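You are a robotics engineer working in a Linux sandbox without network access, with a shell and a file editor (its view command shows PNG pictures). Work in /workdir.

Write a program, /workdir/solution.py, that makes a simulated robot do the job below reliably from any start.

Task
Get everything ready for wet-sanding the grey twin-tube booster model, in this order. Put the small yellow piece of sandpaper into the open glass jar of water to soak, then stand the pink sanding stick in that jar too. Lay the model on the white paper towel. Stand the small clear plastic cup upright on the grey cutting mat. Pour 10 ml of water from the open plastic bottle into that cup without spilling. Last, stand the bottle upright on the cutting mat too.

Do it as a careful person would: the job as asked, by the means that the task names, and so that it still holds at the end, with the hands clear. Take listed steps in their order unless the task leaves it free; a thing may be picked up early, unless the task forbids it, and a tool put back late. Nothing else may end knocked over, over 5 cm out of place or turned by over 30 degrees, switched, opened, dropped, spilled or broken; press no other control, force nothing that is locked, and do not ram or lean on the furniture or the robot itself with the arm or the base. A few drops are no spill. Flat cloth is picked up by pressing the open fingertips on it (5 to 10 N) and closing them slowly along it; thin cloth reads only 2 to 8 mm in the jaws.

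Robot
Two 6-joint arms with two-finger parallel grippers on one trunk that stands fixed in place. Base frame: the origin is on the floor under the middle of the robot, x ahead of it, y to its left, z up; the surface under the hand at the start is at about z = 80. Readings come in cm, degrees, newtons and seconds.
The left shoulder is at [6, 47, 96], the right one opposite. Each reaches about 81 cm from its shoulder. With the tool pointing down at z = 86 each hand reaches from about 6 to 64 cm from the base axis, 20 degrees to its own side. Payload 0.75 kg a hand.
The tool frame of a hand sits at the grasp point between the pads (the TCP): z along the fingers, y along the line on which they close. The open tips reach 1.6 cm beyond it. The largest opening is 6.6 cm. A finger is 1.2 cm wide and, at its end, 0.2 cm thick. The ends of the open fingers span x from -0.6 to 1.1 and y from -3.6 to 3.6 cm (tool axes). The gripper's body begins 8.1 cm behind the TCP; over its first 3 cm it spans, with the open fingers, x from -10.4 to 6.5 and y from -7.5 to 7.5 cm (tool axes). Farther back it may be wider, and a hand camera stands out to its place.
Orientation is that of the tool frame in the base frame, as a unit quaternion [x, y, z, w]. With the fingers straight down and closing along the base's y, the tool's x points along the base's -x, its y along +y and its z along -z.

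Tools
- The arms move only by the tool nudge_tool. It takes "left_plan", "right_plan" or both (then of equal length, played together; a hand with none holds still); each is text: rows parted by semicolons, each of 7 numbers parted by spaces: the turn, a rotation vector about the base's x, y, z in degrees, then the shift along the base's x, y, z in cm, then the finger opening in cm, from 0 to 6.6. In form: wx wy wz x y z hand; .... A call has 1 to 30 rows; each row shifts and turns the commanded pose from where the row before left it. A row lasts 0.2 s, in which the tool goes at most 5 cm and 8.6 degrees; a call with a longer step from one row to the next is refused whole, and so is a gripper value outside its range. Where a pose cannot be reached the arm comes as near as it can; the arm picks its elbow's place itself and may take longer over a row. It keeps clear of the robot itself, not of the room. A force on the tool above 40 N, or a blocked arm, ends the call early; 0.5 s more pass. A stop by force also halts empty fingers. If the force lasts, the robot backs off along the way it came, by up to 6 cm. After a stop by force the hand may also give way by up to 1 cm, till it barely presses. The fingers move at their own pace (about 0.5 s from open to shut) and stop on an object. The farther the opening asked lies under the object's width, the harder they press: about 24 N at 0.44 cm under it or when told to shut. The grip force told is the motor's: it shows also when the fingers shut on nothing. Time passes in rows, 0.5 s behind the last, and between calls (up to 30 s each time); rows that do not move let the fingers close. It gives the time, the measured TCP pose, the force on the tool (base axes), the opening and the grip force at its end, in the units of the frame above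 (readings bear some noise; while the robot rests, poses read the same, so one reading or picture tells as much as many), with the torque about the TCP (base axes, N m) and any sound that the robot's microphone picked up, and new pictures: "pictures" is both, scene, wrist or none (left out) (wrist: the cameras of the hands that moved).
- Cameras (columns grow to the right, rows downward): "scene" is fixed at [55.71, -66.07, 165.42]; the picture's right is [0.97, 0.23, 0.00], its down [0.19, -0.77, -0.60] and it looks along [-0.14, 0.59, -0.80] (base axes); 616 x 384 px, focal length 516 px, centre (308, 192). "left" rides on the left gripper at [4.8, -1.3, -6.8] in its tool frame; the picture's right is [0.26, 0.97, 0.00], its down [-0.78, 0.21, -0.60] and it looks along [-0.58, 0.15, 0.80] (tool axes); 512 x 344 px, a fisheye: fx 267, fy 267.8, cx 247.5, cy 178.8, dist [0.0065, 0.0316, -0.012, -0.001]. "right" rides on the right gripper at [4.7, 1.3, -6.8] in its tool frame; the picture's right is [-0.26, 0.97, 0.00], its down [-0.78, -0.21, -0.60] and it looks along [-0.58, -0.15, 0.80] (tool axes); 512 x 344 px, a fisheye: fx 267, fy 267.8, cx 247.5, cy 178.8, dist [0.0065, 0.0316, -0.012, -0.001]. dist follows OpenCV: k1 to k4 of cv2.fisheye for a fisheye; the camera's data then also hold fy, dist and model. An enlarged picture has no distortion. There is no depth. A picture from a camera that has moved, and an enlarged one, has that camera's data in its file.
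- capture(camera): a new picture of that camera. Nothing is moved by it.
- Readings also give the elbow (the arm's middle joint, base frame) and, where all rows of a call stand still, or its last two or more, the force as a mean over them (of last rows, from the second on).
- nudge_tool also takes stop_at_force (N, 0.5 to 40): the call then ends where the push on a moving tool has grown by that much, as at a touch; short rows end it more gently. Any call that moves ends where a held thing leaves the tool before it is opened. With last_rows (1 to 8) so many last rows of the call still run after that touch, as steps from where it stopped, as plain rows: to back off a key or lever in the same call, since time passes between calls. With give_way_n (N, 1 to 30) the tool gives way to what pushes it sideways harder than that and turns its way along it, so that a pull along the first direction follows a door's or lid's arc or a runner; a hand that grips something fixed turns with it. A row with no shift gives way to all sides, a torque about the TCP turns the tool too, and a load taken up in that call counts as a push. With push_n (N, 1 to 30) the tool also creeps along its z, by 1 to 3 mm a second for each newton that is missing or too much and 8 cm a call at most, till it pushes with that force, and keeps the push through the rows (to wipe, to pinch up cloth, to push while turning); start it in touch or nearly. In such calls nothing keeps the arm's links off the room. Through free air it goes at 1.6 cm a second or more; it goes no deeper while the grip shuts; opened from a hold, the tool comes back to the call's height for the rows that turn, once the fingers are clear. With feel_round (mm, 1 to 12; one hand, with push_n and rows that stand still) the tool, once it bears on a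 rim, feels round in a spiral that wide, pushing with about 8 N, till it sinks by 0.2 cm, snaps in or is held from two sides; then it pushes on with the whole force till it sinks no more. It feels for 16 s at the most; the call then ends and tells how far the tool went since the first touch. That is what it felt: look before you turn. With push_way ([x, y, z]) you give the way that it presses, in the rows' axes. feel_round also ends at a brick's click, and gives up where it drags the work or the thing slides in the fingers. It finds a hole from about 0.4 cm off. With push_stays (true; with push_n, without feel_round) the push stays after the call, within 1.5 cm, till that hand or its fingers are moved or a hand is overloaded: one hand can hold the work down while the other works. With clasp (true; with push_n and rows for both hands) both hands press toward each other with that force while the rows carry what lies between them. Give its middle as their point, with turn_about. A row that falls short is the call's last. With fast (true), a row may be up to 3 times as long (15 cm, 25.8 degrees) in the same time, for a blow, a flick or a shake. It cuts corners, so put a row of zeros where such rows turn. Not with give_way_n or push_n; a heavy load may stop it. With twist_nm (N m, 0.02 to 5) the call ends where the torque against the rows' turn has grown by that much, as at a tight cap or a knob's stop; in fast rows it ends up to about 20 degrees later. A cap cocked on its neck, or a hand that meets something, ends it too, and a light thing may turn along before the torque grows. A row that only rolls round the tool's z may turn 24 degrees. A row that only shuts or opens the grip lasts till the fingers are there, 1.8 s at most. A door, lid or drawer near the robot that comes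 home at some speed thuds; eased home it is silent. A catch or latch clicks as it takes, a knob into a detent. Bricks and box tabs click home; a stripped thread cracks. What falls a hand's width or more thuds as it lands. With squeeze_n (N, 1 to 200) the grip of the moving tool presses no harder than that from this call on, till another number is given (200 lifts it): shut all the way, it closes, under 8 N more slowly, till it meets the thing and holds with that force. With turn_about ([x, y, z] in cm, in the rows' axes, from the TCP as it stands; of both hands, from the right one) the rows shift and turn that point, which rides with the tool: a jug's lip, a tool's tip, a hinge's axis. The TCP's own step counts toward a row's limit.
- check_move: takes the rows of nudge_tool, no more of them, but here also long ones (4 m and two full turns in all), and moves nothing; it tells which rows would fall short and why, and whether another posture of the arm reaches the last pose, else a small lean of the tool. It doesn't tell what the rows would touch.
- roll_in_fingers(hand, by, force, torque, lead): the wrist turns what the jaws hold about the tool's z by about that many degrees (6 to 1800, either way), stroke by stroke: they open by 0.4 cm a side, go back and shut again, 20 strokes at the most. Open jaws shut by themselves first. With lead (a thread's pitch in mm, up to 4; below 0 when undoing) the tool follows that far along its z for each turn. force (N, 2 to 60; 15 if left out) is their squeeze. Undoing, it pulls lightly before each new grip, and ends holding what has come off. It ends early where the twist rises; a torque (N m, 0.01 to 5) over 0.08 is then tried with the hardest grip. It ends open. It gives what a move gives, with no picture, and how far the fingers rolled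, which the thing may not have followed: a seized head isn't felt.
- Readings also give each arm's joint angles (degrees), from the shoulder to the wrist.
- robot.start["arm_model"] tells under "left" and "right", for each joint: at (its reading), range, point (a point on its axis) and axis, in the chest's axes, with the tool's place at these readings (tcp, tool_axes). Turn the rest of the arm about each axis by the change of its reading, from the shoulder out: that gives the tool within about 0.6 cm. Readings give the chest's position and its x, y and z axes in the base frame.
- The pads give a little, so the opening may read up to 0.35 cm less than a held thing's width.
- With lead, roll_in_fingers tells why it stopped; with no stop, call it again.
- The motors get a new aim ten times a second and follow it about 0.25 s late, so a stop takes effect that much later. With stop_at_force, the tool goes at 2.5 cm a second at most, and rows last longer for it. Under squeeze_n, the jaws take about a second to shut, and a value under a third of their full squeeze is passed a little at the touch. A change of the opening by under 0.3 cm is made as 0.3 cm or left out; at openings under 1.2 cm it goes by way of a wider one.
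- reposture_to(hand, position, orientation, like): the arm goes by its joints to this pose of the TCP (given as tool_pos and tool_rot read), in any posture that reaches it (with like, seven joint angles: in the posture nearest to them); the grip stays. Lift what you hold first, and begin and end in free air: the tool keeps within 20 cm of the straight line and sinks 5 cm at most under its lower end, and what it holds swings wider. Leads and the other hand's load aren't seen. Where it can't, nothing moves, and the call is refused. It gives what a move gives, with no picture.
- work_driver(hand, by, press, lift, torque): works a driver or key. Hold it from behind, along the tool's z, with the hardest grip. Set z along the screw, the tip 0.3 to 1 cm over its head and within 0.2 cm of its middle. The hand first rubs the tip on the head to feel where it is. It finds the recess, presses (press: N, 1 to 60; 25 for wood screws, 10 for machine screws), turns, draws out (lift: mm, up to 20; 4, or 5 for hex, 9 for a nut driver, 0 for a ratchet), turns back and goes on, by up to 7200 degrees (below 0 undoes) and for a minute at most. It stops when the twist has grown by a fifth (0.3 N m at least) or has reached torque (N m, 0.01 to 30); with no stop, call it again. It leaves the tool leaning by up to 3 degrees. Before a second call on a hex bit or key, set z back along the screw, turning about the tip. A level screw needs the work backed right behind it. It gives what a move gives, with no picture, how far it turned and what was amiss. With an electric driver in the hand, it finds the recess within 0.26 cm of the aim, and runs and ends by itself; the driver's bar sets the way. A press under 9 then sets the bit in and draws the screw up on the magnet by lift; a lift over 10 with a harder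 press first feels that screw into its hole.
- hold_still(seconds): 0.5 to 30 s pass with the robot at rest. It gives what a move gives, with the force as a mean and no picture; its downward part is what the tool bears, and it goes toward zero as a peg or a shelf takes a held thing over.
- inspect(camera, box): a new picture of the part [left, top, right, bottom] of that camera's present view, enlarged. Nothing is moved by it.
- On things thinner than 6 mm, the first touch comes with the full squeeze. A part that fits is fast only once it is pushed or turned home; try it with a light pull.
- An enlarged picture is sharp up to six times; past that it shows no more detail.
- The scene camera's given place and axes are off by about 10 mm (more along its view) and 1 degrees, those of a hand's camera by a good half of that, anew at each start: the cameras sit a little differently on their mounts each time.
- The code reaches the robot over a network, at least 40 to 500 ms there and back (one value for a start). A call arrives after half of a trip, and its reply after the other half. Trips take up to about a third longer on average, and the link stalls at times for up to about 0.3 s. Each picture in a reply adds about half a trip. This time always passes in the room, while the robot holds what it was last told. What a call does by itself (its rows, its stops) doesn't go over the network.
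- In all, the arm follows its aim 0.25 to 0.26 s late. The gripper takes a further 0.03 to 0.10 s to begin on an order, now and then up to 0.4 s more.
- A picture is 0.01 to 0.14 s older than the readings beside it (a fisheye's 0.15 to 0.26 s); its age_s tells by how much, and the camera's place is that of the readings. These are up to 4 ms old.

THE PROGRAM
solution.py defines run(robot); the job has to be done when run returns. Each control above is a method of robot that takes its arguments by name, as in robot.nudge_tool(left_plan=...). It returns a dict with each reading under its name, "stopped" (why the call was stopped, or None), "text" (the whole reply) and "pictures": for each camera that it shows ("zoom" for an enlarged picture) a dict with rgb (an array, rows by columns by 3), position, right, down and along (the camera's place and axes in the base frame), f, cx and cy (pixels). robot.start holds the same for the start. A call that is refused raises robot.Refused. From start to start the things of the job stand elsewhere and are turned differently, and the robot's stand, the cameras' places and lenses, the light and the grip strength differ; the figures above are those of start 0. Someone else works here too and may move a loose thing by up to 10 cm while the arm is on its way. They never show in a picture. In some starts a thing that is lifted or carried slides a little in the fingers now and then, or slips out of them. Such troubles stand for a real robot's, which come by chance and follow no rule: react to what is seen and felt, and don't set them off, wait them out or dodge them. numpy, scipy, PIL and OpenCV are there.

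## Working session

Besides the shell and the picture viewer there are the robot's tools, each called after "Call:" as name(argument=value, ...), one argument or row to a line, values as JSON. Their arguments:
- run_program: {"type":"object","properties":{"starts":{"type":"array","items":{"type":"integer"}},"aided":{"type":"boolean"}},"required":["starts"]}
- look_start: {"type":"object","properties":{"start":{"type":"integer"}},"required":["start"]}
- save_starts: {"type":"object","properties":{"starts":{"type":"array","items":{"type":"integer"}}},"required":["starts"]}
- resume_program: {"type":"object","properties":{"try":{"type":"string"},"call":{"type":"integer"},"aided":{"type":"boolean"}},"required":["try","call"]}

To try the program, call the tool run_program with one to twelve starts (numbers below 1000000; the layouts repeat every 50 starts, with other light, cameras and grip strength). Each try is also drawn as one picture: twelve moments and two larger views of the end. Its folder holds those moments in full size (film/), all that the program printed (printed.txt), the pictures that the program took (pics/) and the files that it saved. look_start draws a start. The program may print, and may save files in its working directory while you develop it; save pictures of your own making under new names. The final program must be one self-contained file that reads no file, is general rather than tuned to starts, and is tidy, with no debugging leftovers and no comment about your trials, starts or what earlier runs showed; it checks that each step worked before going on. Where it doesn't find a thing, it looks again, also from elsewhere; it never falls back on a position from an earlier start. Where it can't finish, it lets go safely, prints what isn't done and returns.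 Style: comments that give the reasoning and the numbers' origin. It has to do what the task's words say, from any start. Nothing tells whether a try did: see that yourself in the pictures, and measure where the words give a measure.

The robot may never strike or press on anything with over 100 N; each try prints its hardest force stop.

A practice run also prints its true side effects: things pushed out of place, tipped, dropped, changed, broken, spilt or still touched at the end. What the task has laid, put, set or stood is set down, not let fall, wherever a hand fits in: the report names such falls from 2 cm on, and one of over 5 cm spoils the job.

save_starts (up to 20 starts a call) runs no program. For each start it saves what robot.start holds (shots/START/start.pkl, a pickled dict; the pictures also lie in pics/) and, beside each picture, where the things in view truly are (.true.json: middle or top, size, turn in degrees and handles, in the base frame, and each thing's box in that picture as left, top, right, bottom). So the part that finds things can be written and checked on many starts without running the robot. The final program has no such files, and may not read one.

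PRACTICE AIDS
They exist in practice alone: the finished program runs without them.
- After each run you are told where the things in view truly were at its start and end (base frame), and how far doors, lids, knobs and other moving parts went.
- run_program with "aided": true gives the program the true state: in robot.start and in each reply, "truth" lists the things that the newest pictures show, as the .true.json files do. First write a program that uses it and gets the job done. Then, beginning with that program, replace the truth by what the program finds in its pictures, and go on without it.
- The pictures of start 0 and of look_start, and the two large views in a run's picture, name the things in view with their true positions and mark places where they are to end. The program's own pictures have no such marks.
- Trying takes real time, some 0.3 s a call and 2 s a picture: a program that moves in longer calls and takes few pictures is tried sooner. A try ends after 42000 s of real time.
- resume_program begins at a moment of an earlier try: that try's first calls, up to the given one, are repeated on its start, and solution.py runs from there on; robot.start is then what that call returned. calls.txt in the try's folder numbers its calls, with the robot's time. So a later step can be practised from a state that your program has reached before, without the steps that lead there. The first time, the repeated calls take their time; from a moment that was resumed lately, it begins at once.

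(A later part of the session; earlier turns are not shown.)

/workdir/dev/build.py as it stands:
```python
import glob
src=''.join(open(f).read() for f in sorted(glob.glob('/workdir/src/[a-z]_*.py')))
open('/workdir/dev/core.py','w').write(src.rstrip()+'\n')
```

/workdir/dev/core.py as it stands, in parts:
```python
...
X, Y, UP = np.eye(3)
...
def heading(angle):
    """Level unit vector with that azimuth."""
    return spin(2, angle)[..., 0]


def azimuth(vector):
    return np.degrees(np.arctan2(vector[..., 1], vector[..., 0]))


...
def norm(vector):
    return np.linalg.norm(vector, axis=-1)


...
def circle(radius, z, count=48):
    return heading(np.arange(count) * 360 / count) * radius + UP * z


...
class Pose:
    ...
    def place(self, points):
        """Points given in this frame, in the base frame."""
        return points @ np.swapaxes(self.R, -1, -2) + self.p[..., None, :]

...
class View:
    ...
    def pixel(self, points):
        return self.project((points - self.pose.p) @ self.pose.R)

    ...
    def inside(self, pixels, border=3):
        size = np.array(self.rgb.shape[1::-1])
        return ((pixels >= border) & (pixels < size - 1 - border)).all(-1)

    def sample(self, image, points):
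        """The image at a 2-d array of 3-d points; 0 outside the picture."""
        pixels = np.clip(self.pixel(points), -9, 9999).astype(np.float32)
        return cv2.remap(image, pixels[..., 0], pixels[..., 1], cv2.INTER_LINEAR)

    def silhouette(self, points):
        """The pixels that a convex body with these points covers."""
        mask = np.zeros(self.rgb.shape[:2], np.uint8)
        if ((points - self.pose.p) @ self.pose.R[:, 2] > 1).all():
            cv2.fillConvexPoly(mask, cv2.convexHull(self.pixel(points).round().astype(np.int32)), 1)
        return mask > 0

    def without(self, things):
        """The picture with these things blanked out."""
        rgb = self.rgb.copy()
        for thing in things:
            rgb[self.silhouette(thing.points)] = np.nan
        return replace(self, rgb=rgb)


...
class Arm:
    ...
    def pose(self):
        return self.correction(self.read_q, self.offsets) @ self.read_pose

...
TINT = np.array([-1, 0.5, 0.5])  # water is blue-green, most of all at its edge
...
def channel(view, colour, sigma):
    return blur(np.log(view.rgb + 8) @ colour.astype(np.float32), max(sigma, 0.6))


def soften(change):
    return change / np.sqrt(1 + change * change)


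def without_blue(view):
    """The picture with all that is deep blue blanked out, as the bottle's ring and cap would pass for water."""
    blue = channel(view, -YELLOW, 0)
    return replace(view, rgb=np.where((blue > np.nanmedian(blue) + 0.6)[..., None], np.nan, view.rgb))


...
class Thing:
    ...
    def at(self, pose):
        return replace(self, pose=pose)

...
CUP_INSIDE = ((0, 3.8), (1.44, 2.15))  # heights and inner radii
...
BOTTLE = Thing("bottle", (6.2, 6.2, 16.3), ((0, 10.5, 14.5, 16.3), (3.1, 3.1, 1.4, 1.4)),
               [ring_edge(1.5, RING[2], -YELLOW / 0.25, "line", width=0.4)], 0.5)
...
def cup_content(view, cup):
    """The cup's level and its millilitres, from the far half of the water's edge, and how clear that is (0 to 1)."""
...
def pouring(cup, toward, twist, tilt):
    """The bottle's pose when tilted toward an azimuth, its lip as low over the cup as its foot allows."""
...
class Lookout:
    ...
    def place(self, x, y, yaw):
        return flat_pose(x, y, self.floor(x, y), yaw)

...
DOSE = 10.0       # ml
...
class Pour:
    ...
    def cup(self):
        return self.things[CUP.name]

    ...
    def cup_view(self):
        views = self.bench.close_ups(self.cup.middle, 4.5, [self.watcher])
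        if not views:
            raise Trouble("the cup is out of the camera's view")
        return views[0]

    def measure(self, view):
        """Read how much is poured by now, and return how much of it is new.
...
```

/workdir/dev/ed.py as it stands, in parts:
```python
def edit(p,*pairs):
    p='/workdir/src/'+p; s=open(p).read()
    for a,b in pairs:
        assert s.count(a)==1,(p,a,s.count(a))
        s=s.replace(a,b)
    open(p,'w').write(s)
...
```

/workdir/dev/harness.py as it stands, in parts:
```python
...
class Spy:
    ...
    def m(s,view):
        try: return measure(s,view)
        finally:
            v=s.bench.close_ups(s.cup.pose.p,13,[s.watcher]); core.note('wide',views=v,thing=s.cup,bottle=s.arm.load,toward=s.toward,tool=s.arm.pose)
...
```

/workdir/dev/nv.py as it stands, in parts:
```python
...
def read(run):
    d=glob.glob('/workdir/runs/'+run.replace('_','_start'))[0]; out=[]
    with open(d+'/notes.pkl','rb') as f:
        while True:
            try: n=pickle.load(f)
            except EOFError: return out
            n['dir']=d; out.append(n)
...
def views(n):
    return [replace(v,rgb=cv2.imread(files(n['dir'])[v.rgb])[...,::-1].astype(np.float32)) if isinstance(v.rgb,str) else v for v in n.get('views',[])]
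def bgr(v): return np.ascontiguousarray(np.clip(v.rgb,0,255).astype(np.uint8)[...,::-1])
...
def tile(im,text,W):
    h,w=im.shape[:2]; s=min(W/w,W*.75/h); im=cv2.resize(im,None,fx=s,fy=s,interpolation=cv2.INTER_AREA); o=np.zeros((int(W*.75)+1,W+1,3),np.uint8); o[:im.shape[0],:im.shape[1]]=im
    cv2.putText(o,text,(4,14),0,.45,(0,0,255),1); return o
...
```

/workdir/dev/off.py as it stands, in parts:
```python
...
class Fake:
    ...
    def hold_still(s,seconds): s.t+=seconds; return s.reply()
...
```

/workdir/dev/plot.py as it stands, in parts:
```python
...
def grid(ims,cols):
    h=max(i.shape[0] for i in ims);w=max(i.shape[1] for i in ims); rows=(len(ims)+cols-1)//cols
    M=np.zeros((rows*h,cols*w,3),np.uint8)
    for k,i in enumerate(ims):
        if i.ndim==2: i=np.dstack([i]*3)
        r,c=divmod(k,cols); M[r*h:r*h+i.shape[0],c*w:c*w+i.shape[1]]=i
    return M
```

View /workdir/dev/m.png

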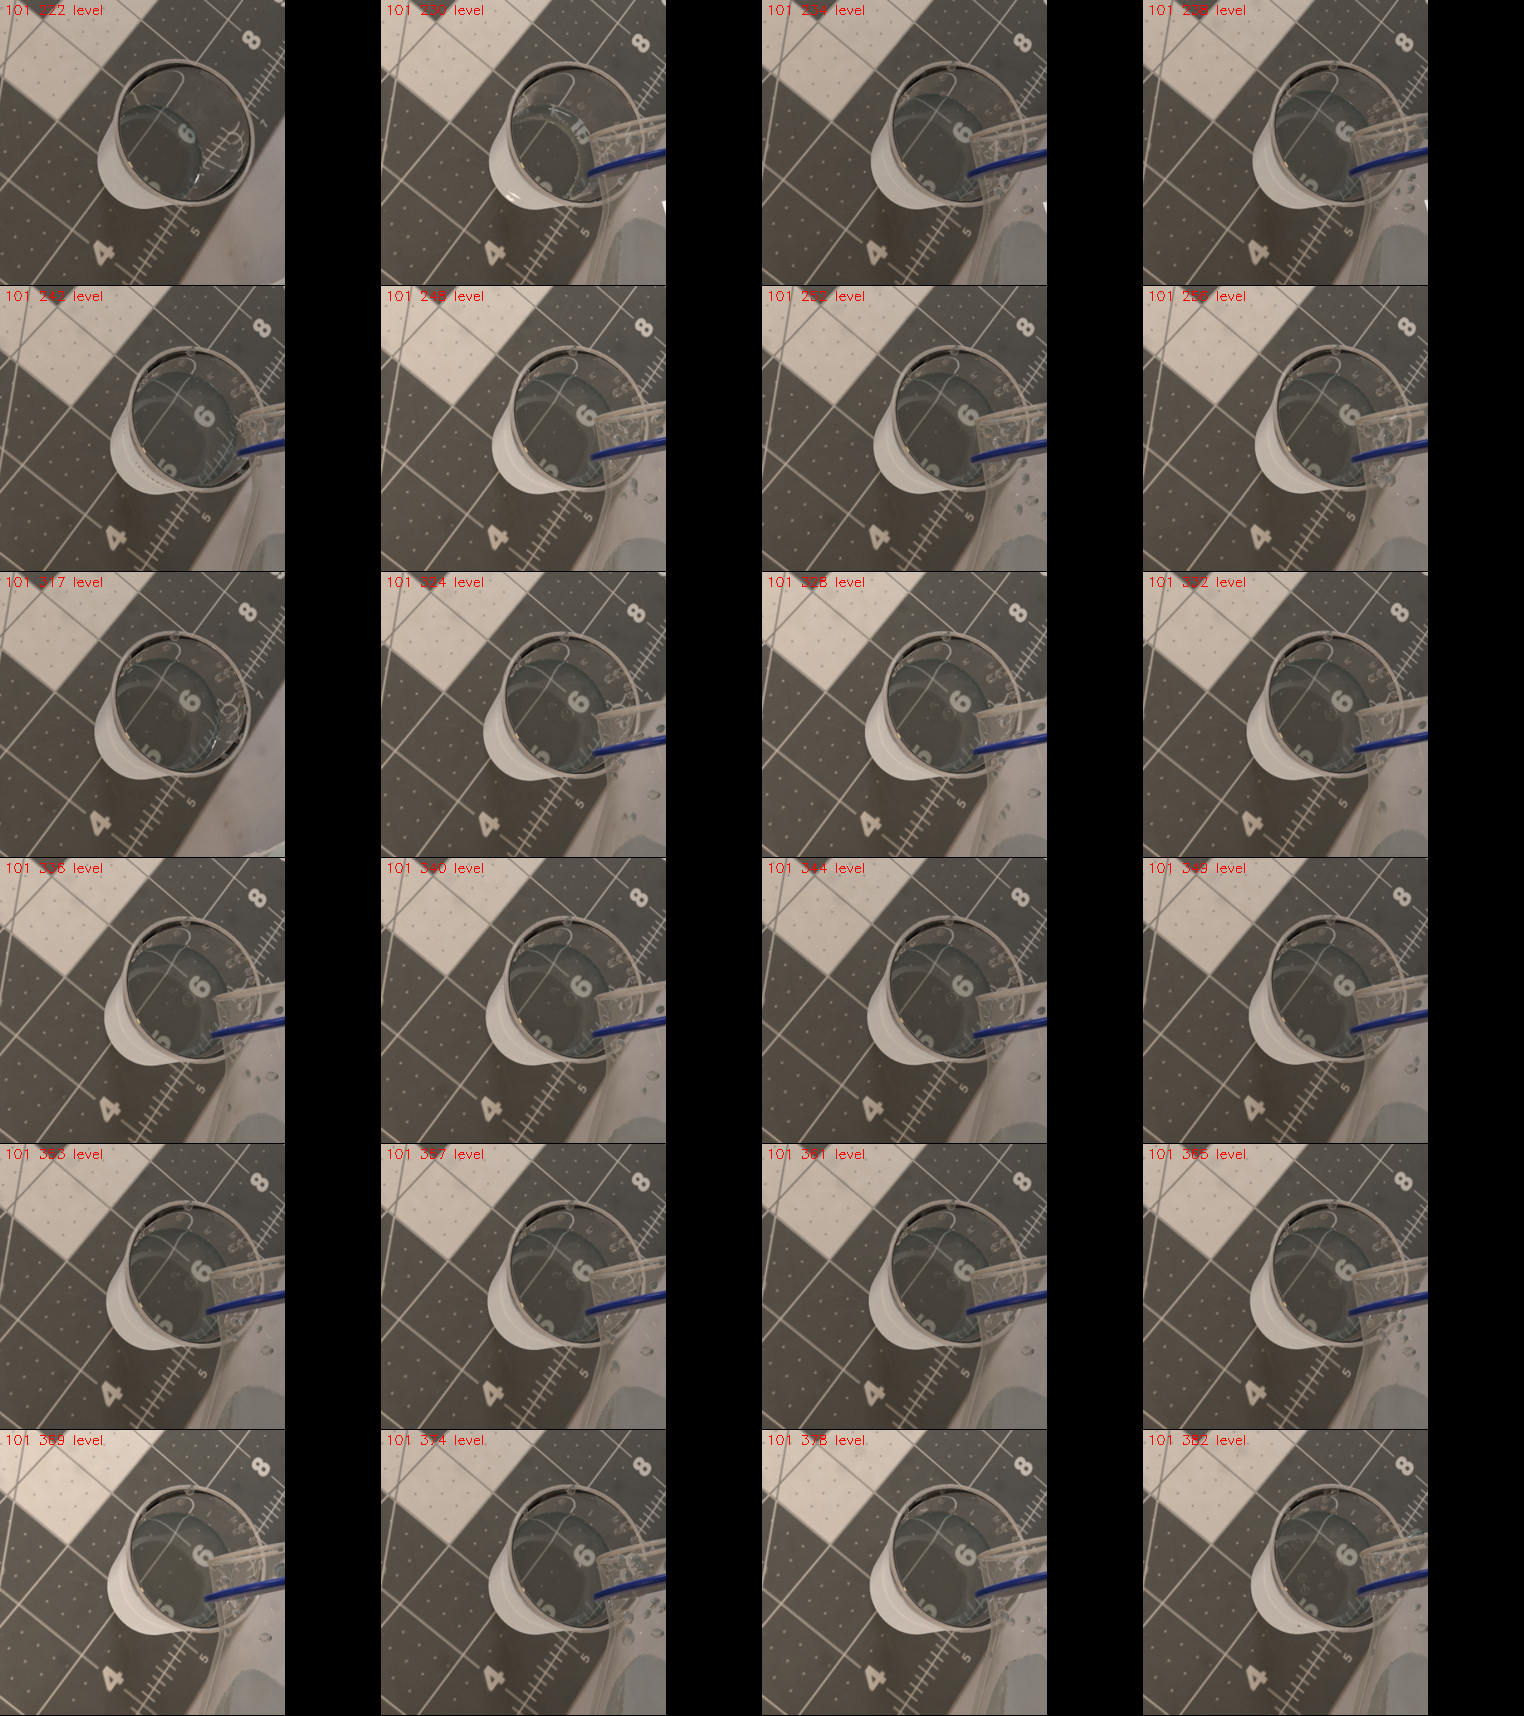

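```bash
cd /workdir/dev; cat > v1.py <<'EOF'
from nv import *
def content2(view,cup,hidden):
    levels = np.arange(0.6, 3.5, 0.02)
    outward = heading(azimuth(cup.pose.p - view.pose.p) + np.arange(-70, 71, 4))
    edge = cup.pose.p + np.interp(levels, *CUP_INSIDE)[:, None, None] * outward + levels[:, None, None] * UP
    tint = channel(without_blue(view), TINT / 0.03, 0.05 * view.focal[0] / norm(cup.middle - view.pose.p))
    steps = view.sample(tint, edge - 0.09 * outward) - view.sample(tint, edge + 0.09 * outward)
    shown = view.inside(view.pixel(edge), 12)*(1-view.sample(hidden.astype(np.float32),edge))
    score = (np.nan_to_num(soften(steps)) * shown).sum(1)/np.maximum(shown.sum(1),0.4*len(outward))
    weight = np.maximum(score - 0.7 * score.max(), 1e-9) * (np.abs(levels - levels[score.argmax()]) < 0.35)
    level = weight @ levels / weight.sum()
    bottom, top = np.interp([0, level], *CUP_INSIDE)
    return level, np.pi * level * (bottom ** 2 + bottom * top + top ** 2) / 3, score.max(), shown[score.argmax()].mean()
NECK=np.vstack([circle(1.6,16.3,12),circle(1.7,14.5,12)]); SH=np.vstack([circle(1.6,14.5,12),circle(3.1,10.5,12)])
ims=[]
for run in sys.argv[1].split(','):
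    ns=read(run); print(run)
    lv=[(i,n) for i,n in enumerate(ns) if n['tag']=='level']
    for i,n in lv:
        w=[m for m in ns[i:] if m['tag']=='wide']
        if not w: continue
        w=w[0]; v=views(n)[0]; cup=n['thing']
        pl=pouring(cup,w['toward'],0,np.array([80.,88]))
        hid=v.silhouette(pl.place(NECK).reshape(-1,3))|v.silhouette(pl.place(SH).reshape(-1,3))
        r=content2(v,cup,hid)
        print('  %3d tilt %.1f old %.2f %.2f  new %.2f %.2f shown %.2f'%(n['call'],n['tilt'],n['content'],n['clear'],r[1],r[2],r[3]))
        if n is lv[-1][1] or n is lv[len(lv)//2][1]:
            im=bgr(v); cs,_=cv2.findContours(hid.astype(np.uint8),cv2.RETR_EXTERNAL,cv2.CHAIN_APPROX_NONE); cv2.drawContours(im,cs,-1,(0,255,255),2)
            ims.append(tile(im,run+' %d'%n['call'],400))
cv2.imwrite('m.png',grid(ims[:24],6))
EOF
python3 v1.py 044_101,044_102,044_104,044_105,044_108,044_113,044_117,044_119,044_127,044_129,044_132,044_133
```

```text
044_101
  222 tilt 0.0 old 10.19 0.91  new 9.82 0.93 shown 0.58
  230 tilt 85.1 old 10.93 0.66  new 11.03 0.76 shown 0.56
  234 tilt 85.1 old 17.37 0.53  new 16.95 0.91 shown 0.53
  238 tilt 85.1 old 19.83 0.53  new 19.39 0.91 shown 0.53
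  242 tilt 85.1 old 23.32 0.77  new 22.71 0.91 shown 0.56
  248 tilt 85.1 old 21.69 0.52  new 21.32 0.91 shown 0.55
  252 tilt 85.1 old 21.55 0.51  new 21.10 0.91 shown 0.55
  256 tilt 85.1 old 21.27 0.48  new 21.06 0.91 shown 0.54
  317 tilt 0.0 old 22.06 0.93  new 21.85 0.93 shown 0.54
  324 tilt 80.3 old 21.87 0.74  new 21.66 0.93 shown 0.56
  328 tilt 80.3 old 21.41 0.73  new 21.09 0.93 shown 0.56
  332 tilt 80.3 old 21.38 0.71  new 21.10 0.93 shown 0.56
  336 tilt 80.3 old 21.50 0.70  new 21.14 0.93 shown 0.55
  340 tilt 80.3 old 21.52 0.70  new 21.23 0.93 shown 0.56
  344 tilt 80.3 old 21.73 0.71  new 21.49 0.93 shown 0.56
  349 tilt 82.4 old 21.74 0.64  new 21.36 0.93 shown 0.55
  353 tilt 82.4 old 21.30 0.58  new 20.99 0.93 shown 0.55
  357 tilt 82.4 old 21.25 0.58  new 21.02 0.92 shown 0.55
  361 tilt 82.4 old 21.20 0.58  new 20.95 0.93 shown 0.55
  365 tilt 82.4 old 21.60 0.59  new 21.38 0.92 shown 0.56
  369 tilt 82.4 old 21.87 0.61  new 21.53 0.92 shown 0.56
  374 tilt 84.4 old 21.72 0.54  new 21.44 0.92 shown 0.55
  378 tilt 84.4 old 21.46 0.55  new 21.24 0.93 shown 0.56
  382 tilt 84.4 old 21.10 0.48  new 21.25 0.93 shown 0.56
  485 tilt 0.0 old 22.09 0.94  new 21.62 0.73 shown 0.31
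  492 tilt 79.1 old 21.71 0.51  new 21.35 0.77 shown 0.33
  496 tilt 79.1 old 21.51 0.52  new 21.22 0.79 shown 0.33
  500 tilt 79.1 old 21.66 0.50  new 21.18 0.79 shown 0.33
  504 tilt 79.1 old 21.78 0.53  new 21.48 0.79 shown 0.33
  508 tilt 79.1 old 21.91 0.53  new 21.44 0.79 shown 0.33
  512 tilt 79.1 old 21.63 0.52  new 21.31 0.80 shown 0.33
  517 tilt 81.1 old 21.61 0.43  new 21.22 0.79 shown 0.33
044_102
  297 tilt 0.0 old 10.24 0.93  new 10.24 0.93 shown 1.00
  304 tilt 82.1 old 10.06 0.92  new 10.06 0.92 shown 1.00
  308 tilt 82.1 old 10.14 0.92  new 10.14 0.92 shown 1.00
  313 tilt 84.1 old 12.55 0.91  new 12.55 0.91 shown 1.00
  317 tilt 84.1 old 13.99 0.92  new 13.99 0.92 shown 1.00
  321 tilt 84.1 old 15.53 0.91  new 15.53 0.91 shown 1.00
  325 tilt 84.1 old 16.70 0.92  new 16.70 0.92 shown 1.00
  329 tilt 84.1 old 18.66 0.92  new 18.66 0.92 shown 1.00
  333 tilt 84.1 old 21.03 0.92  new 21.03 0.92 shown 1.00
  337 tilt 84.1 old 22.09 0.92  new 22.09 0.92 shown 1.00
  341 tilt 84.1 old 22.31 0.92  new 22.31 0.92 shown 1.00
  345 tilt 84.1 old 23.91 0.94  new 23.91 0.94 shown 1.00
044_104
  216 tilt 0.0 old 10.15 0.93  new 10.15 0.93 shown 1.00
  224 tilt 81.1 old 10.25 0.92  new 10.25 0.92 shown 1.00
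  228 tilt 81.1 old 10.63 0.92  new 10.63 0.92 shown 1.00
  233 tilt 83.2 old 14.23 0.94  new 14.23 0.94 shown 1.00
  237 tilt 83.2 old 16.24 0.93  new 16.24 0.93 shown 1.00
  241 tilt 83.2 old 16.49 0.92  new 16.49 0.92 shown 1.00
  245 tilt 83.2 old 17.48 0.92  new 17.48 0.92 shown 1.00
  249 tilt 83.2 old 19.51 0.92  new 19.51 0.92 shown 1.00
  253 tilt 83.2 old 22.04 0.91  new 22.04 0.91 shown 1.00
  257 tilt 83.2 old 22.73 0.92  new 22.73 0.92 shown 1.00
  261 tilt 83.2 old 25.63 0.93  new 25.63 0.93 shown 1.00
044_105
  223 tilt 0.0 old 10.23 0.92  new 10.23 0.92 shown 1.00
  233 tilt 83.1 old 10.15 0.93  new 10.15 0.93 shown 1.00
  237 tilt 83.1 old 10.19 0.93  new 10.19 0.93 shown 1.00
  242 tilt 85.1 old 10.38 0.91  new 10.38 0.91 shown 1.00
  246 tilt 85.1 old 12.21 0.90  new 12.21 0.90 shown 1.00
  250 tilt 85.1 old 12.57 0.90  new 12.57 0.90 shown 1.00
  254 tilt 85.1 old 13.70 0.89  new 13.70 0.89 shown 1.00
  258 tilt 85.1 old 16.51 0.89  new 16.51 0.89 shown 1.00
  262 tilt 85.1 old 17.95 0.88  new 17.95 0.88 shown 1.00
  266 tilt 85.1 old 18.95 0.89  new 18.95 0.89 shown 1.00
  270 tilt 85.1 old 20.71 0.90  new 20.71 0.90 shown 1.00
  274 tilt 85.1 old 22.06 0.91  new 22.06 0.91 shown 1.00
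  278 tilt 85.1 old 24.44 0.93  new 24.44 0.93 shown 1.00
044_108
  231 tilt 0.0 old 9.96 0.96  new 9.96 0.96 shown 1.00
  238 tilt 81.1 old 9.61 0.95  new 9.61 0.95 shown 1.00
  242 tilt 81.1 old 10.27 0.96  new 10.27 0.96 shown 1.00
  247 tilt 83.2 old 10.77 0.95  new 10.77 0.95 shown 1.00
  251 tilt 83.2 old 15.00 0.95  new 15.00 0.95 shown 1.00
  255 tilt 83.2 old 16.73 0.95  new 16.73 0.95 shown 1.00
  259 tilt 83.2 old 18.74 0.95  new 18.74 0.95 shown 1.00
  263 tilt 83.2 old 20.65 0.94  new 20.65 0.94 shown 1.00
  267 tilt 83.2 old 20.64 0.94  new 20.64 0.94 shown 1.00
  271 tilt 83.2 old 22.16 0.95  new 22.16 0.95 shown 1.00
  275 tilt 83.2 old 22.90 0.95  new 22.90 0.95 shown 1.00
  279 tilt 83.2 old 24.01 0.96  new 24.01 0.96 shown 1.00
044_113
  246 tilt 0.0 old 10.13 0.92  new 10.13 0.92 shown 1.00
  253 tilt 77.9 old 10.64 0.90  new 10.64 0.90 shown 1.00
  257 tilt 77.9 old 10.30 0.90  new 10.30 0.90 shown 1.00
  262 tilt 80.2 old 10.10 0.90  new 10.10 0.90 shown 1.00
  266 tilt 80.2 old 10.25 0.88  new 10.25 0.88 shown 1.00
  271 tilt 82.3 old 13.51 0.92  new 13.51 0.92 shown 1.00
  275 tilt 82.3 old 15.23 0.89  new 15.23 0.89 shown 1.00
  279 tilt 82.3 old 16.70 0.89  new 16.70 0.89 shown 1.00
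  283 tilt 82.3 old 18.24 0.90  new 18.24 0.90 shown 1.00
  287 tilt 82.3 old 19.31 0.91  new 19.31 0.91 shown 1.00
  291 tilt 82.3 old 21.69 0.92  new 21.69 0.92 shown 1.00
  295 tilt 82.3 old 23.22 0.91  new 23.22 0.91 shown 1.00
  299 tilt 82.3 old 24.66 0.90  new 24.66 0.90 shown 1.00
044_117
  223 tilt 0.0 old 10.46 0.90  new 10.46 0.90 shown 1.00
  231 tilt 85.1 old 11.08 0.70  new 11.08 0.70 shown 1.00
  235 tilt 85.1 old 15.73 0.76  new 15.73 0.76 shown 1.00
  239 tilt 85.1 old 18.63 0.78  new 18.63 0.78 shown 1.00
  243 tilt 85.1 old 25.16 0.95  new 25.16 0.95 shown 1.00
044_119
  254 tilt 0.0 old 10.48 0.95  new 10.48 0.95 shown 1.00
  262 tilt 84.1 old 10.33 0.95  new 10.33 0.95 shown 1.00
  266 tilt 84.1 old 10.47 0.94  new 10.47 0.94 shown 1.00
  271 tilt 86.1 old 12.99 0.96  new 12.99 0.96 shown 1.00
  275 tilt 86.1 old 14.46 0.95  new 14.46 0.95 shown 1.00
  279 tilt 86.1 old 15.85 0.96  new 15.85 0.96 shown 1.00
  283 tilt 86.1 old 16.54 0.96  new 16.54 0.96 shown 1.00
  287 tilt 86.1 old 18.82 0.96  new 18.82 0.96 shown 1.00
  291 tilt 86.1 old 20.18 0.96  new 20.18 0.96 shown 1.00
  295 tilt 86.1 old 22.25 0.96  new 22.25 0.96 shown 1.00
  299 tilt 86.1 old 23.25 0.96  new 23.25 0.96 shown 1.00
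  303 tilt 86.1 old 23.87 0.96  new 23.87 0.96 shown 1.00
044_127
  233 tilt 0.0 old 10.22 0.95  new 10.22 0.95 shown 1.00
  242 tilt 84.1 old 10.39 0.94  new 10.39 0.94 shown 1.00
  246 tilt 84.1 old 12.05 0.94  new 12.05 0.94 shown 1.00
  250 tilt 84.1 old 13.90 0.94  new 13.90 0.94 shown 1.00
  254 tilt 84.1 old 16.45 0.94  new 16.45 0.94 shown 1.00
  258 tilt 84.1 old 18.05 0.94  new 18.05 0.94 shown 1.00
  262 tilt 84.1 old 20.14 0.95  new 20.14 0.95 shown 1.00
  266 tilt 84.1 old 21.54 0.95  new 21.54 0.95 shown 1.00
  270 tilt 84.1 old 22.33 0.94  new 22.33 0.94 shown 1.00
  274 tilt 84.1 old 23.31 0.94  new 23.31 0.94 shown 1.00
  278 tilt 84.1 old 23.61 0.94  new 23.61 0.94 shown 1.00
044_129
  225 tilt 0.0 old 10.20 0.92  new 10.20 0.92 shown 1.00
  233 tilt 81.1 old 10.62 0.90  new 10.62 0.90 shown 1.00
  237 tilt 81.1 old 10.55 0.88  new 10.55 0.88 shown 1.00
  242 tilt 83.2 old 13.86 0.90  new 13.86 0.90 shown 1.00
  246 tilt 83.2 old 15.75 0.91  new 15.75 0.91 shown 1.00
  250 tilt 83.2 old 16.57 0.91  new 16.57 0.91 shown 1.00
  254 tilt 83.2 old 17.67 0.90  new 17.67 0.90 shown 1.00
  258 tilt 83.2 old 18.58 0.91  new 18.58 0.91 shown 1.00
  262 tilt 83.2 old 20.60 0.91  new 20.60 0.91 shown 1.00
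  266 tilt 83.2 old 22.85 0.91  new 22.85 0.91 shown 1.00
  270 tilt 83.2 old 23.97 0.92  new 23.97 0.92 shown 1.00
044_132
  235 tilt 0.0 old 10.58 0.91  new 10.58 0.91 shown 1.00
  243 tilt 81.1 old 10.53 0.89  new 10.53 0.89 shown 1.00
  247 tilt 81.1 old 10.61 0.89  new 10.61 0.89 shown 1.00
  252 tilt 83.2 old 12.12 0.87  new 12.12 0.87 shown 1.00
  256 tilt 83.2 old 14.90 0.85  new 14.90 0.85 shown 1.00
  260 tilt 83.2 old 14.23 0.87  new 14.23 0.87 shown 1.00
  264 tilt 83.2 old 16.26 0.86  new 16.26 0.86 shown 1.00
  268 tilt 83.2 old 17.40 0.88  new 17.40 0.88 shown 1.00
  272 tilt 83.2 old 18.93 0.88  new 18.93 0.88 shown 1.00
  276 tilt 83.2 old 21.52 0.89  new 21.52 0.89 shown 1.00
  280 tilt 83.2 old 23.24 0.90  new 23.24 0.90 shown 1.00
  284 tilt 83.2 old 22.27 0.88  new 22.27 0.88 shown 1.00
  288 tilt 83.2 old 23.79 0.91  new 23.79 0.91 shown 1.00
  292 tilt 83.2 old 24.48 0.93  new 24.48 0.93 shown 1.00
044_133
  233 tilt 0.0 old 10.28 0.89  new 10.28 0.89 shown 1.00
  243 tilt 83.1 old 10.30 0.89  new 10.30 0.89 shown 1.00
  247 tilt 83.1 old 10.34 0.90  new 10.34 0.90 shown 1.00
  252 tilt 85.1 old 12.25 0.93  new 12.25 0.93 shown 1.00
  256 tilt 85.1 old 12.76 0.93  new 12.76 0.93 shown 1.00
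  260 tilt 85.1 old 13.83 0.93  new 13.83 0.93 shown 1.00
  264 tilt 85.1 old 15.63 0.92  new 15.63 0.92 shown 1.00
  268 tilt 85.1 old 17.18 0.91  new 17.18 0.91 shown 1.00
  272 tilt 85.1 old 19.00 0.89  new 19.00 0.89 shown 1.00
  276 tilt 85.1 old 22.01 0.88  new 22.01 0.88 shown 1.00
  280 tilt 85.1 old 21.27 0.89  new 21.27 0.89 shown 1.00
  284 tilt 85.1 old 24.34 0.91  new 24.34 0.91 shown 1.00
```

View /workdir/dev/m.png

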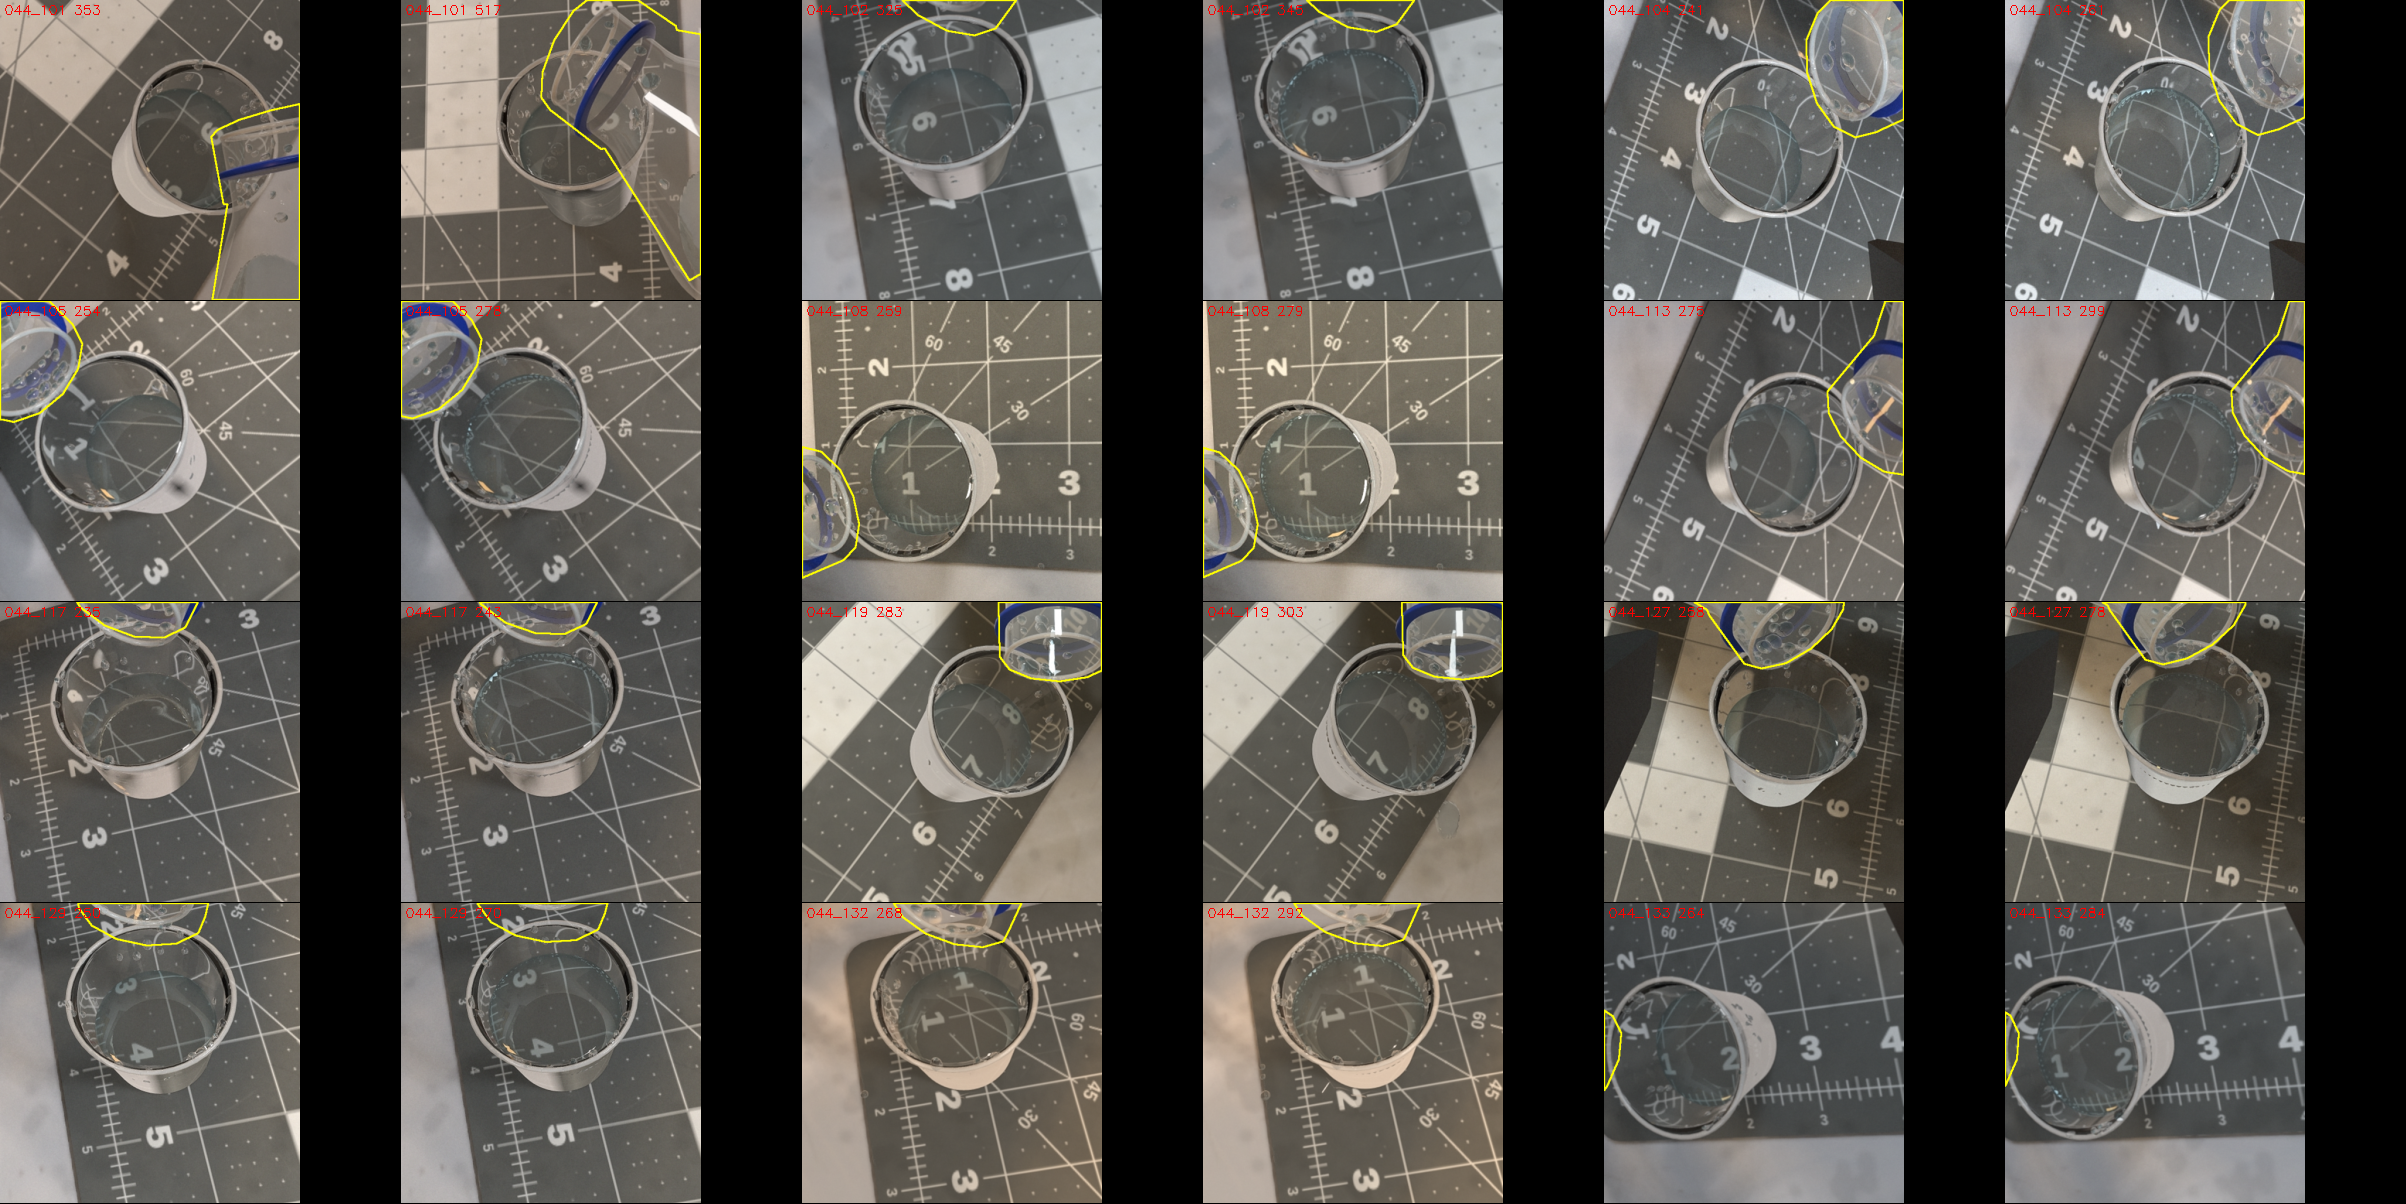

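```bash
cd /workdir/dev; cat ed.py; cat t6.sh; cat t6.py; python3 - <<'EOF'
from ed import edit
edit('e_things','''    """The cup's level and its millilitres, from the far half of the water's edge, and how clear that is (0 to 1)."""
''','''    """The cup's level and its millilitres, from the far half of the water's edge, and how clear that is (0 to 1).

    What is blanked out of the picture is passed over, as long as a third of that edge is left.
    """
''')
edit('e_things','''    score = (np.nan_to_num(soften(steps)) * view.inside(view.pixel(edge), 12)).mean(1)
''','''    shown = np.isfinite(steps) & view.inside(view.pixel(edge), 12)
    score = np.where(shown, soften(steps), 0).sum(1) / np.maximum(shown.sum(1), len(outward) / 3)
''')
edit('i_pour','''        While neither cup nor camera moves, their errors drop out of the differences.
        """
        level, content, clear = cup_content(view, self.cup)
''','''        While neither cup nor camera moves, their errors drop out of the differences. For that, what the bottle
        hides in pouring is left out of all readings alike.
        """
        tilted = [BOTTLE.at(pouring(self.cup, self.toward, self.twist, tilt)) for tilt in (80, 88)]
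        level, content, clear = cup_content(view.without(tilted), self.cup)
''')
edit('i_pour','''                gain = self.measure(self.cup_view())
                come += gain
''','''                gain = self.measure(self.cup_view())
                if DOSE - self.poured < 2:  # the readings that decide the dose are taken again on calmer water
                    self.watcher.read(self.bench.robot.hold_still(seconds=3))
                    gain += self.measure(self.cup_view())
                come += gain
''')
EOF
python3 build.py; cat > v2.py <<'EOF'
from nv import *
for run in sys.argv[1].split(','):
    ns=read(run); o=[]
    for i,n in enumerate(ns):
        if n['tag']!='level': continue
        w=[m for m in ns[i:] if m['tag']=='wide']
        if not w: continue
        v=views(n)[0]; cup=n['thing']
        r=cup_content(v.without([BOTTLE.at(pouring(cup,w[0]['toward'],0,t)) for t in (80,88)]),cup)
        o.append('%.1f/%.1f(%.2f)'%(n['content'],r[1],r[2]))
    print(run,' '.join(o))
EOF
python3 v2.py 044_101,044_104,044_105,044_113,044_117
```

```text
def edit(p,*pairs):
    p='/workdir/src/'+p; s=open(p).read()
    for a,b in pairs:
        assert s.count(a)==1,(p,a,s.count(a))
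        s=s.replace(a,b)
    open(p,'w').write(s)
def between(p,a,b,new):
    p='/workdir/src/'+p; s=open(p).read(); i=s.index(a); j=s.index(b,i) if b else len(s)
    open(p,'w').write(s[:i]+new+s[j:])
(python3 t6.py "range(0,18)" > t3a.txt & python3 t6.py "range(18,35)" > t3b.txt; wait); cat t3a.txt t3b.txt
from off import *
import time,sys
lean=lambda P:int(np.degrees(np.arccos(-P.R[2,2])).round())
def pick(P,kind,gr,goal,tag=''):
    b=P.bench; t=b.things[kind.name]; t0=time.process_time()
    w0,a,h=P.choose(t,gr,goal)
    if a is None:
        if kind.profile and not tag: return pick(P,kind,gr,P.relay_goal(t,gr,goal),'RELAY ')+pick(P,kind,gr,goal,' ')
        raise Trouble(kind.name)
    g=t.pose@h; q=a.solve(g)
    G,w=goal(a,h,q); x=''
    if kind is BOTTLE and 'R' not in tag:
        (tw,tt),w2=P.pour_goal(a,h,q); qs=a.solve(pouring(b.things[CUP.name],tw,tt,np.arange(0,97,4.))@h)
        room=b.room(a,qs,WIDE_OPEN,None,[BOTTLE.name])
        away=abs(wrap(tw-azimuth(b.other(a).shoulder-b.things[CUP.name].pose.p)))
        x=f'pour {tw:.0f} {wrap(tt+azimuth(h.R[:,2])):.0f} away {away:.0f} w{w2:.1f} elbow {(qs[:,2]-a.crook).min():.0f} wrist {qs[:,4].min():.0f} ease {a.ease(qs).min():.1f} room {room.min():.1f} h{h.p[2]:.0f}'
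    if kind is not MODEL: P.vacant.append(t.pose.p)
    if kind is PAPER: del b.things[kind.name]
    else: b.things[kind.name]=kind.at(G)
    return f'{tag}{kind.name[-5:]} {a.side[0]}{lean(g):2d} w{w:.1f} {(G.p-b.mat.p)[:2].round() if kind in (CUP,) else ""}{x} {time.process_time()-t0:.0f}s| ' if kind in (CUP,BOTTLE) else ''
for s in eval(sys.argv[1]):
    b=offline(s); P=Planner(b); b.things[TOWEL.name]=b.towel; o=''
    for k,gr,goal in ((PAPER,paper_grasps(),P.paper_goal),(STICK,stick_grasps(),P.stick_goal),(MODEL,model_grasps(),P.model_goal),(CUP,cup_grasps(),None),(BOTTLE,bottle_grasps(),P.pour_and_stand)):
        try: o+=pick(P,k,gr,goal or P.cup_goal())
        except (Trouble,KeyError) as e: o+='!!'+str(e)+' | '
    print(s,b.mat.p[:2].round(),o,flush=True)
044_101 10.2/9.7(0.44) 10.9/10.8(0.39) 17.4/16.8(0.43) 19.8/19.4(0.45) 23.3/22.6(0.46) 21.7/21.2(0.46) 21.6/21.0(0.46) 21.3/21.0(0.46) 22.1/21.9(0.47) 21.9/21.6(0.47) 21.4/21.1(0.47) 21.4/21.1(0.47) 21.5/21.1(0.46) 21.5/21.2(0.46) 21.7/21.5(0.47) 21.7/21.3(0.46) 21.3/20.9(0.46) 21.3/20.9(0.46) 21.2/20.9(0.46) 21.6/21.3(0.46) 21.9/21.5(0.46) 21.7/21.4(0.46) 21.5/21.2(0.47) 21.1/21.2(0.47) 22.1/21.7(0.29) 21.7/21.5(0.29) 21.5/21.3(0.29) 21.7/21.3(0.29) 21.8/21.6(0.29) 21.9/21.5(0.29) 21.6/21.4(0.29) 21.6/21.3(0.29)
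044_104 10.2/10.2(0.93) 10.3/10.3(0.92) 10.6/10.6(0.92) 14.2/14.2(0.94) 16.2/16.2(0.93) 16.5/16.5(0.92) 17.5/17.5(0.92) 19.5/19.5(0.92) 22.0/22.0(0.91) 22.7/22.7(0.92) 25.6/25.6(0.93)
044_105 10.2/10.2(0.92) 10.2/10.2(0.93) 10.2/10.2(0.93) 10.4/10.4(0.91) 12.2/12.2(0.90) 12.6/12.6(0.90) 13.7/13.7(0.89) 16.5/16.5(0.89) 18.0/18.0(0.88) 18.9/18.9(0.89) 20.7/20.7(0.90) 22.1/22.1(0.91) 24.4/24.4(0.93)
044_113 10.1/10.1(0.92) 10.6/10.6(0.90) 10.3/10.3(0.90) 10.1/10.1(0.90) 10.3/10.3(0.88) 13.5/13.5(0.92) 15.2/15.2(0.89) 16.7/16.7(0.89) 18.2/18.2(0.90) 19.3/19.3(0.91) 21.7/21.7(0.92) 23.2/23.2(0.91) 24.7/24.6(0.90)
044_117 10.5/10.5(0.90) 11.1/11.1(0.70) 15.7/15.7(0.76) 18.6/18.6(0.78) 25.2/25.2(0.95)Traceback (most recent call last):
  File "<stdin>", line 2, in <module>
  File "/workdir/dev/ed.py", line 2, in edit
    p='/workdir/src/'+p; s=open(p).read()
                           ~~~~^^^
FileNotFoundError: [Errno 2] No such file or directory: '/workdir/src/e_things'
```

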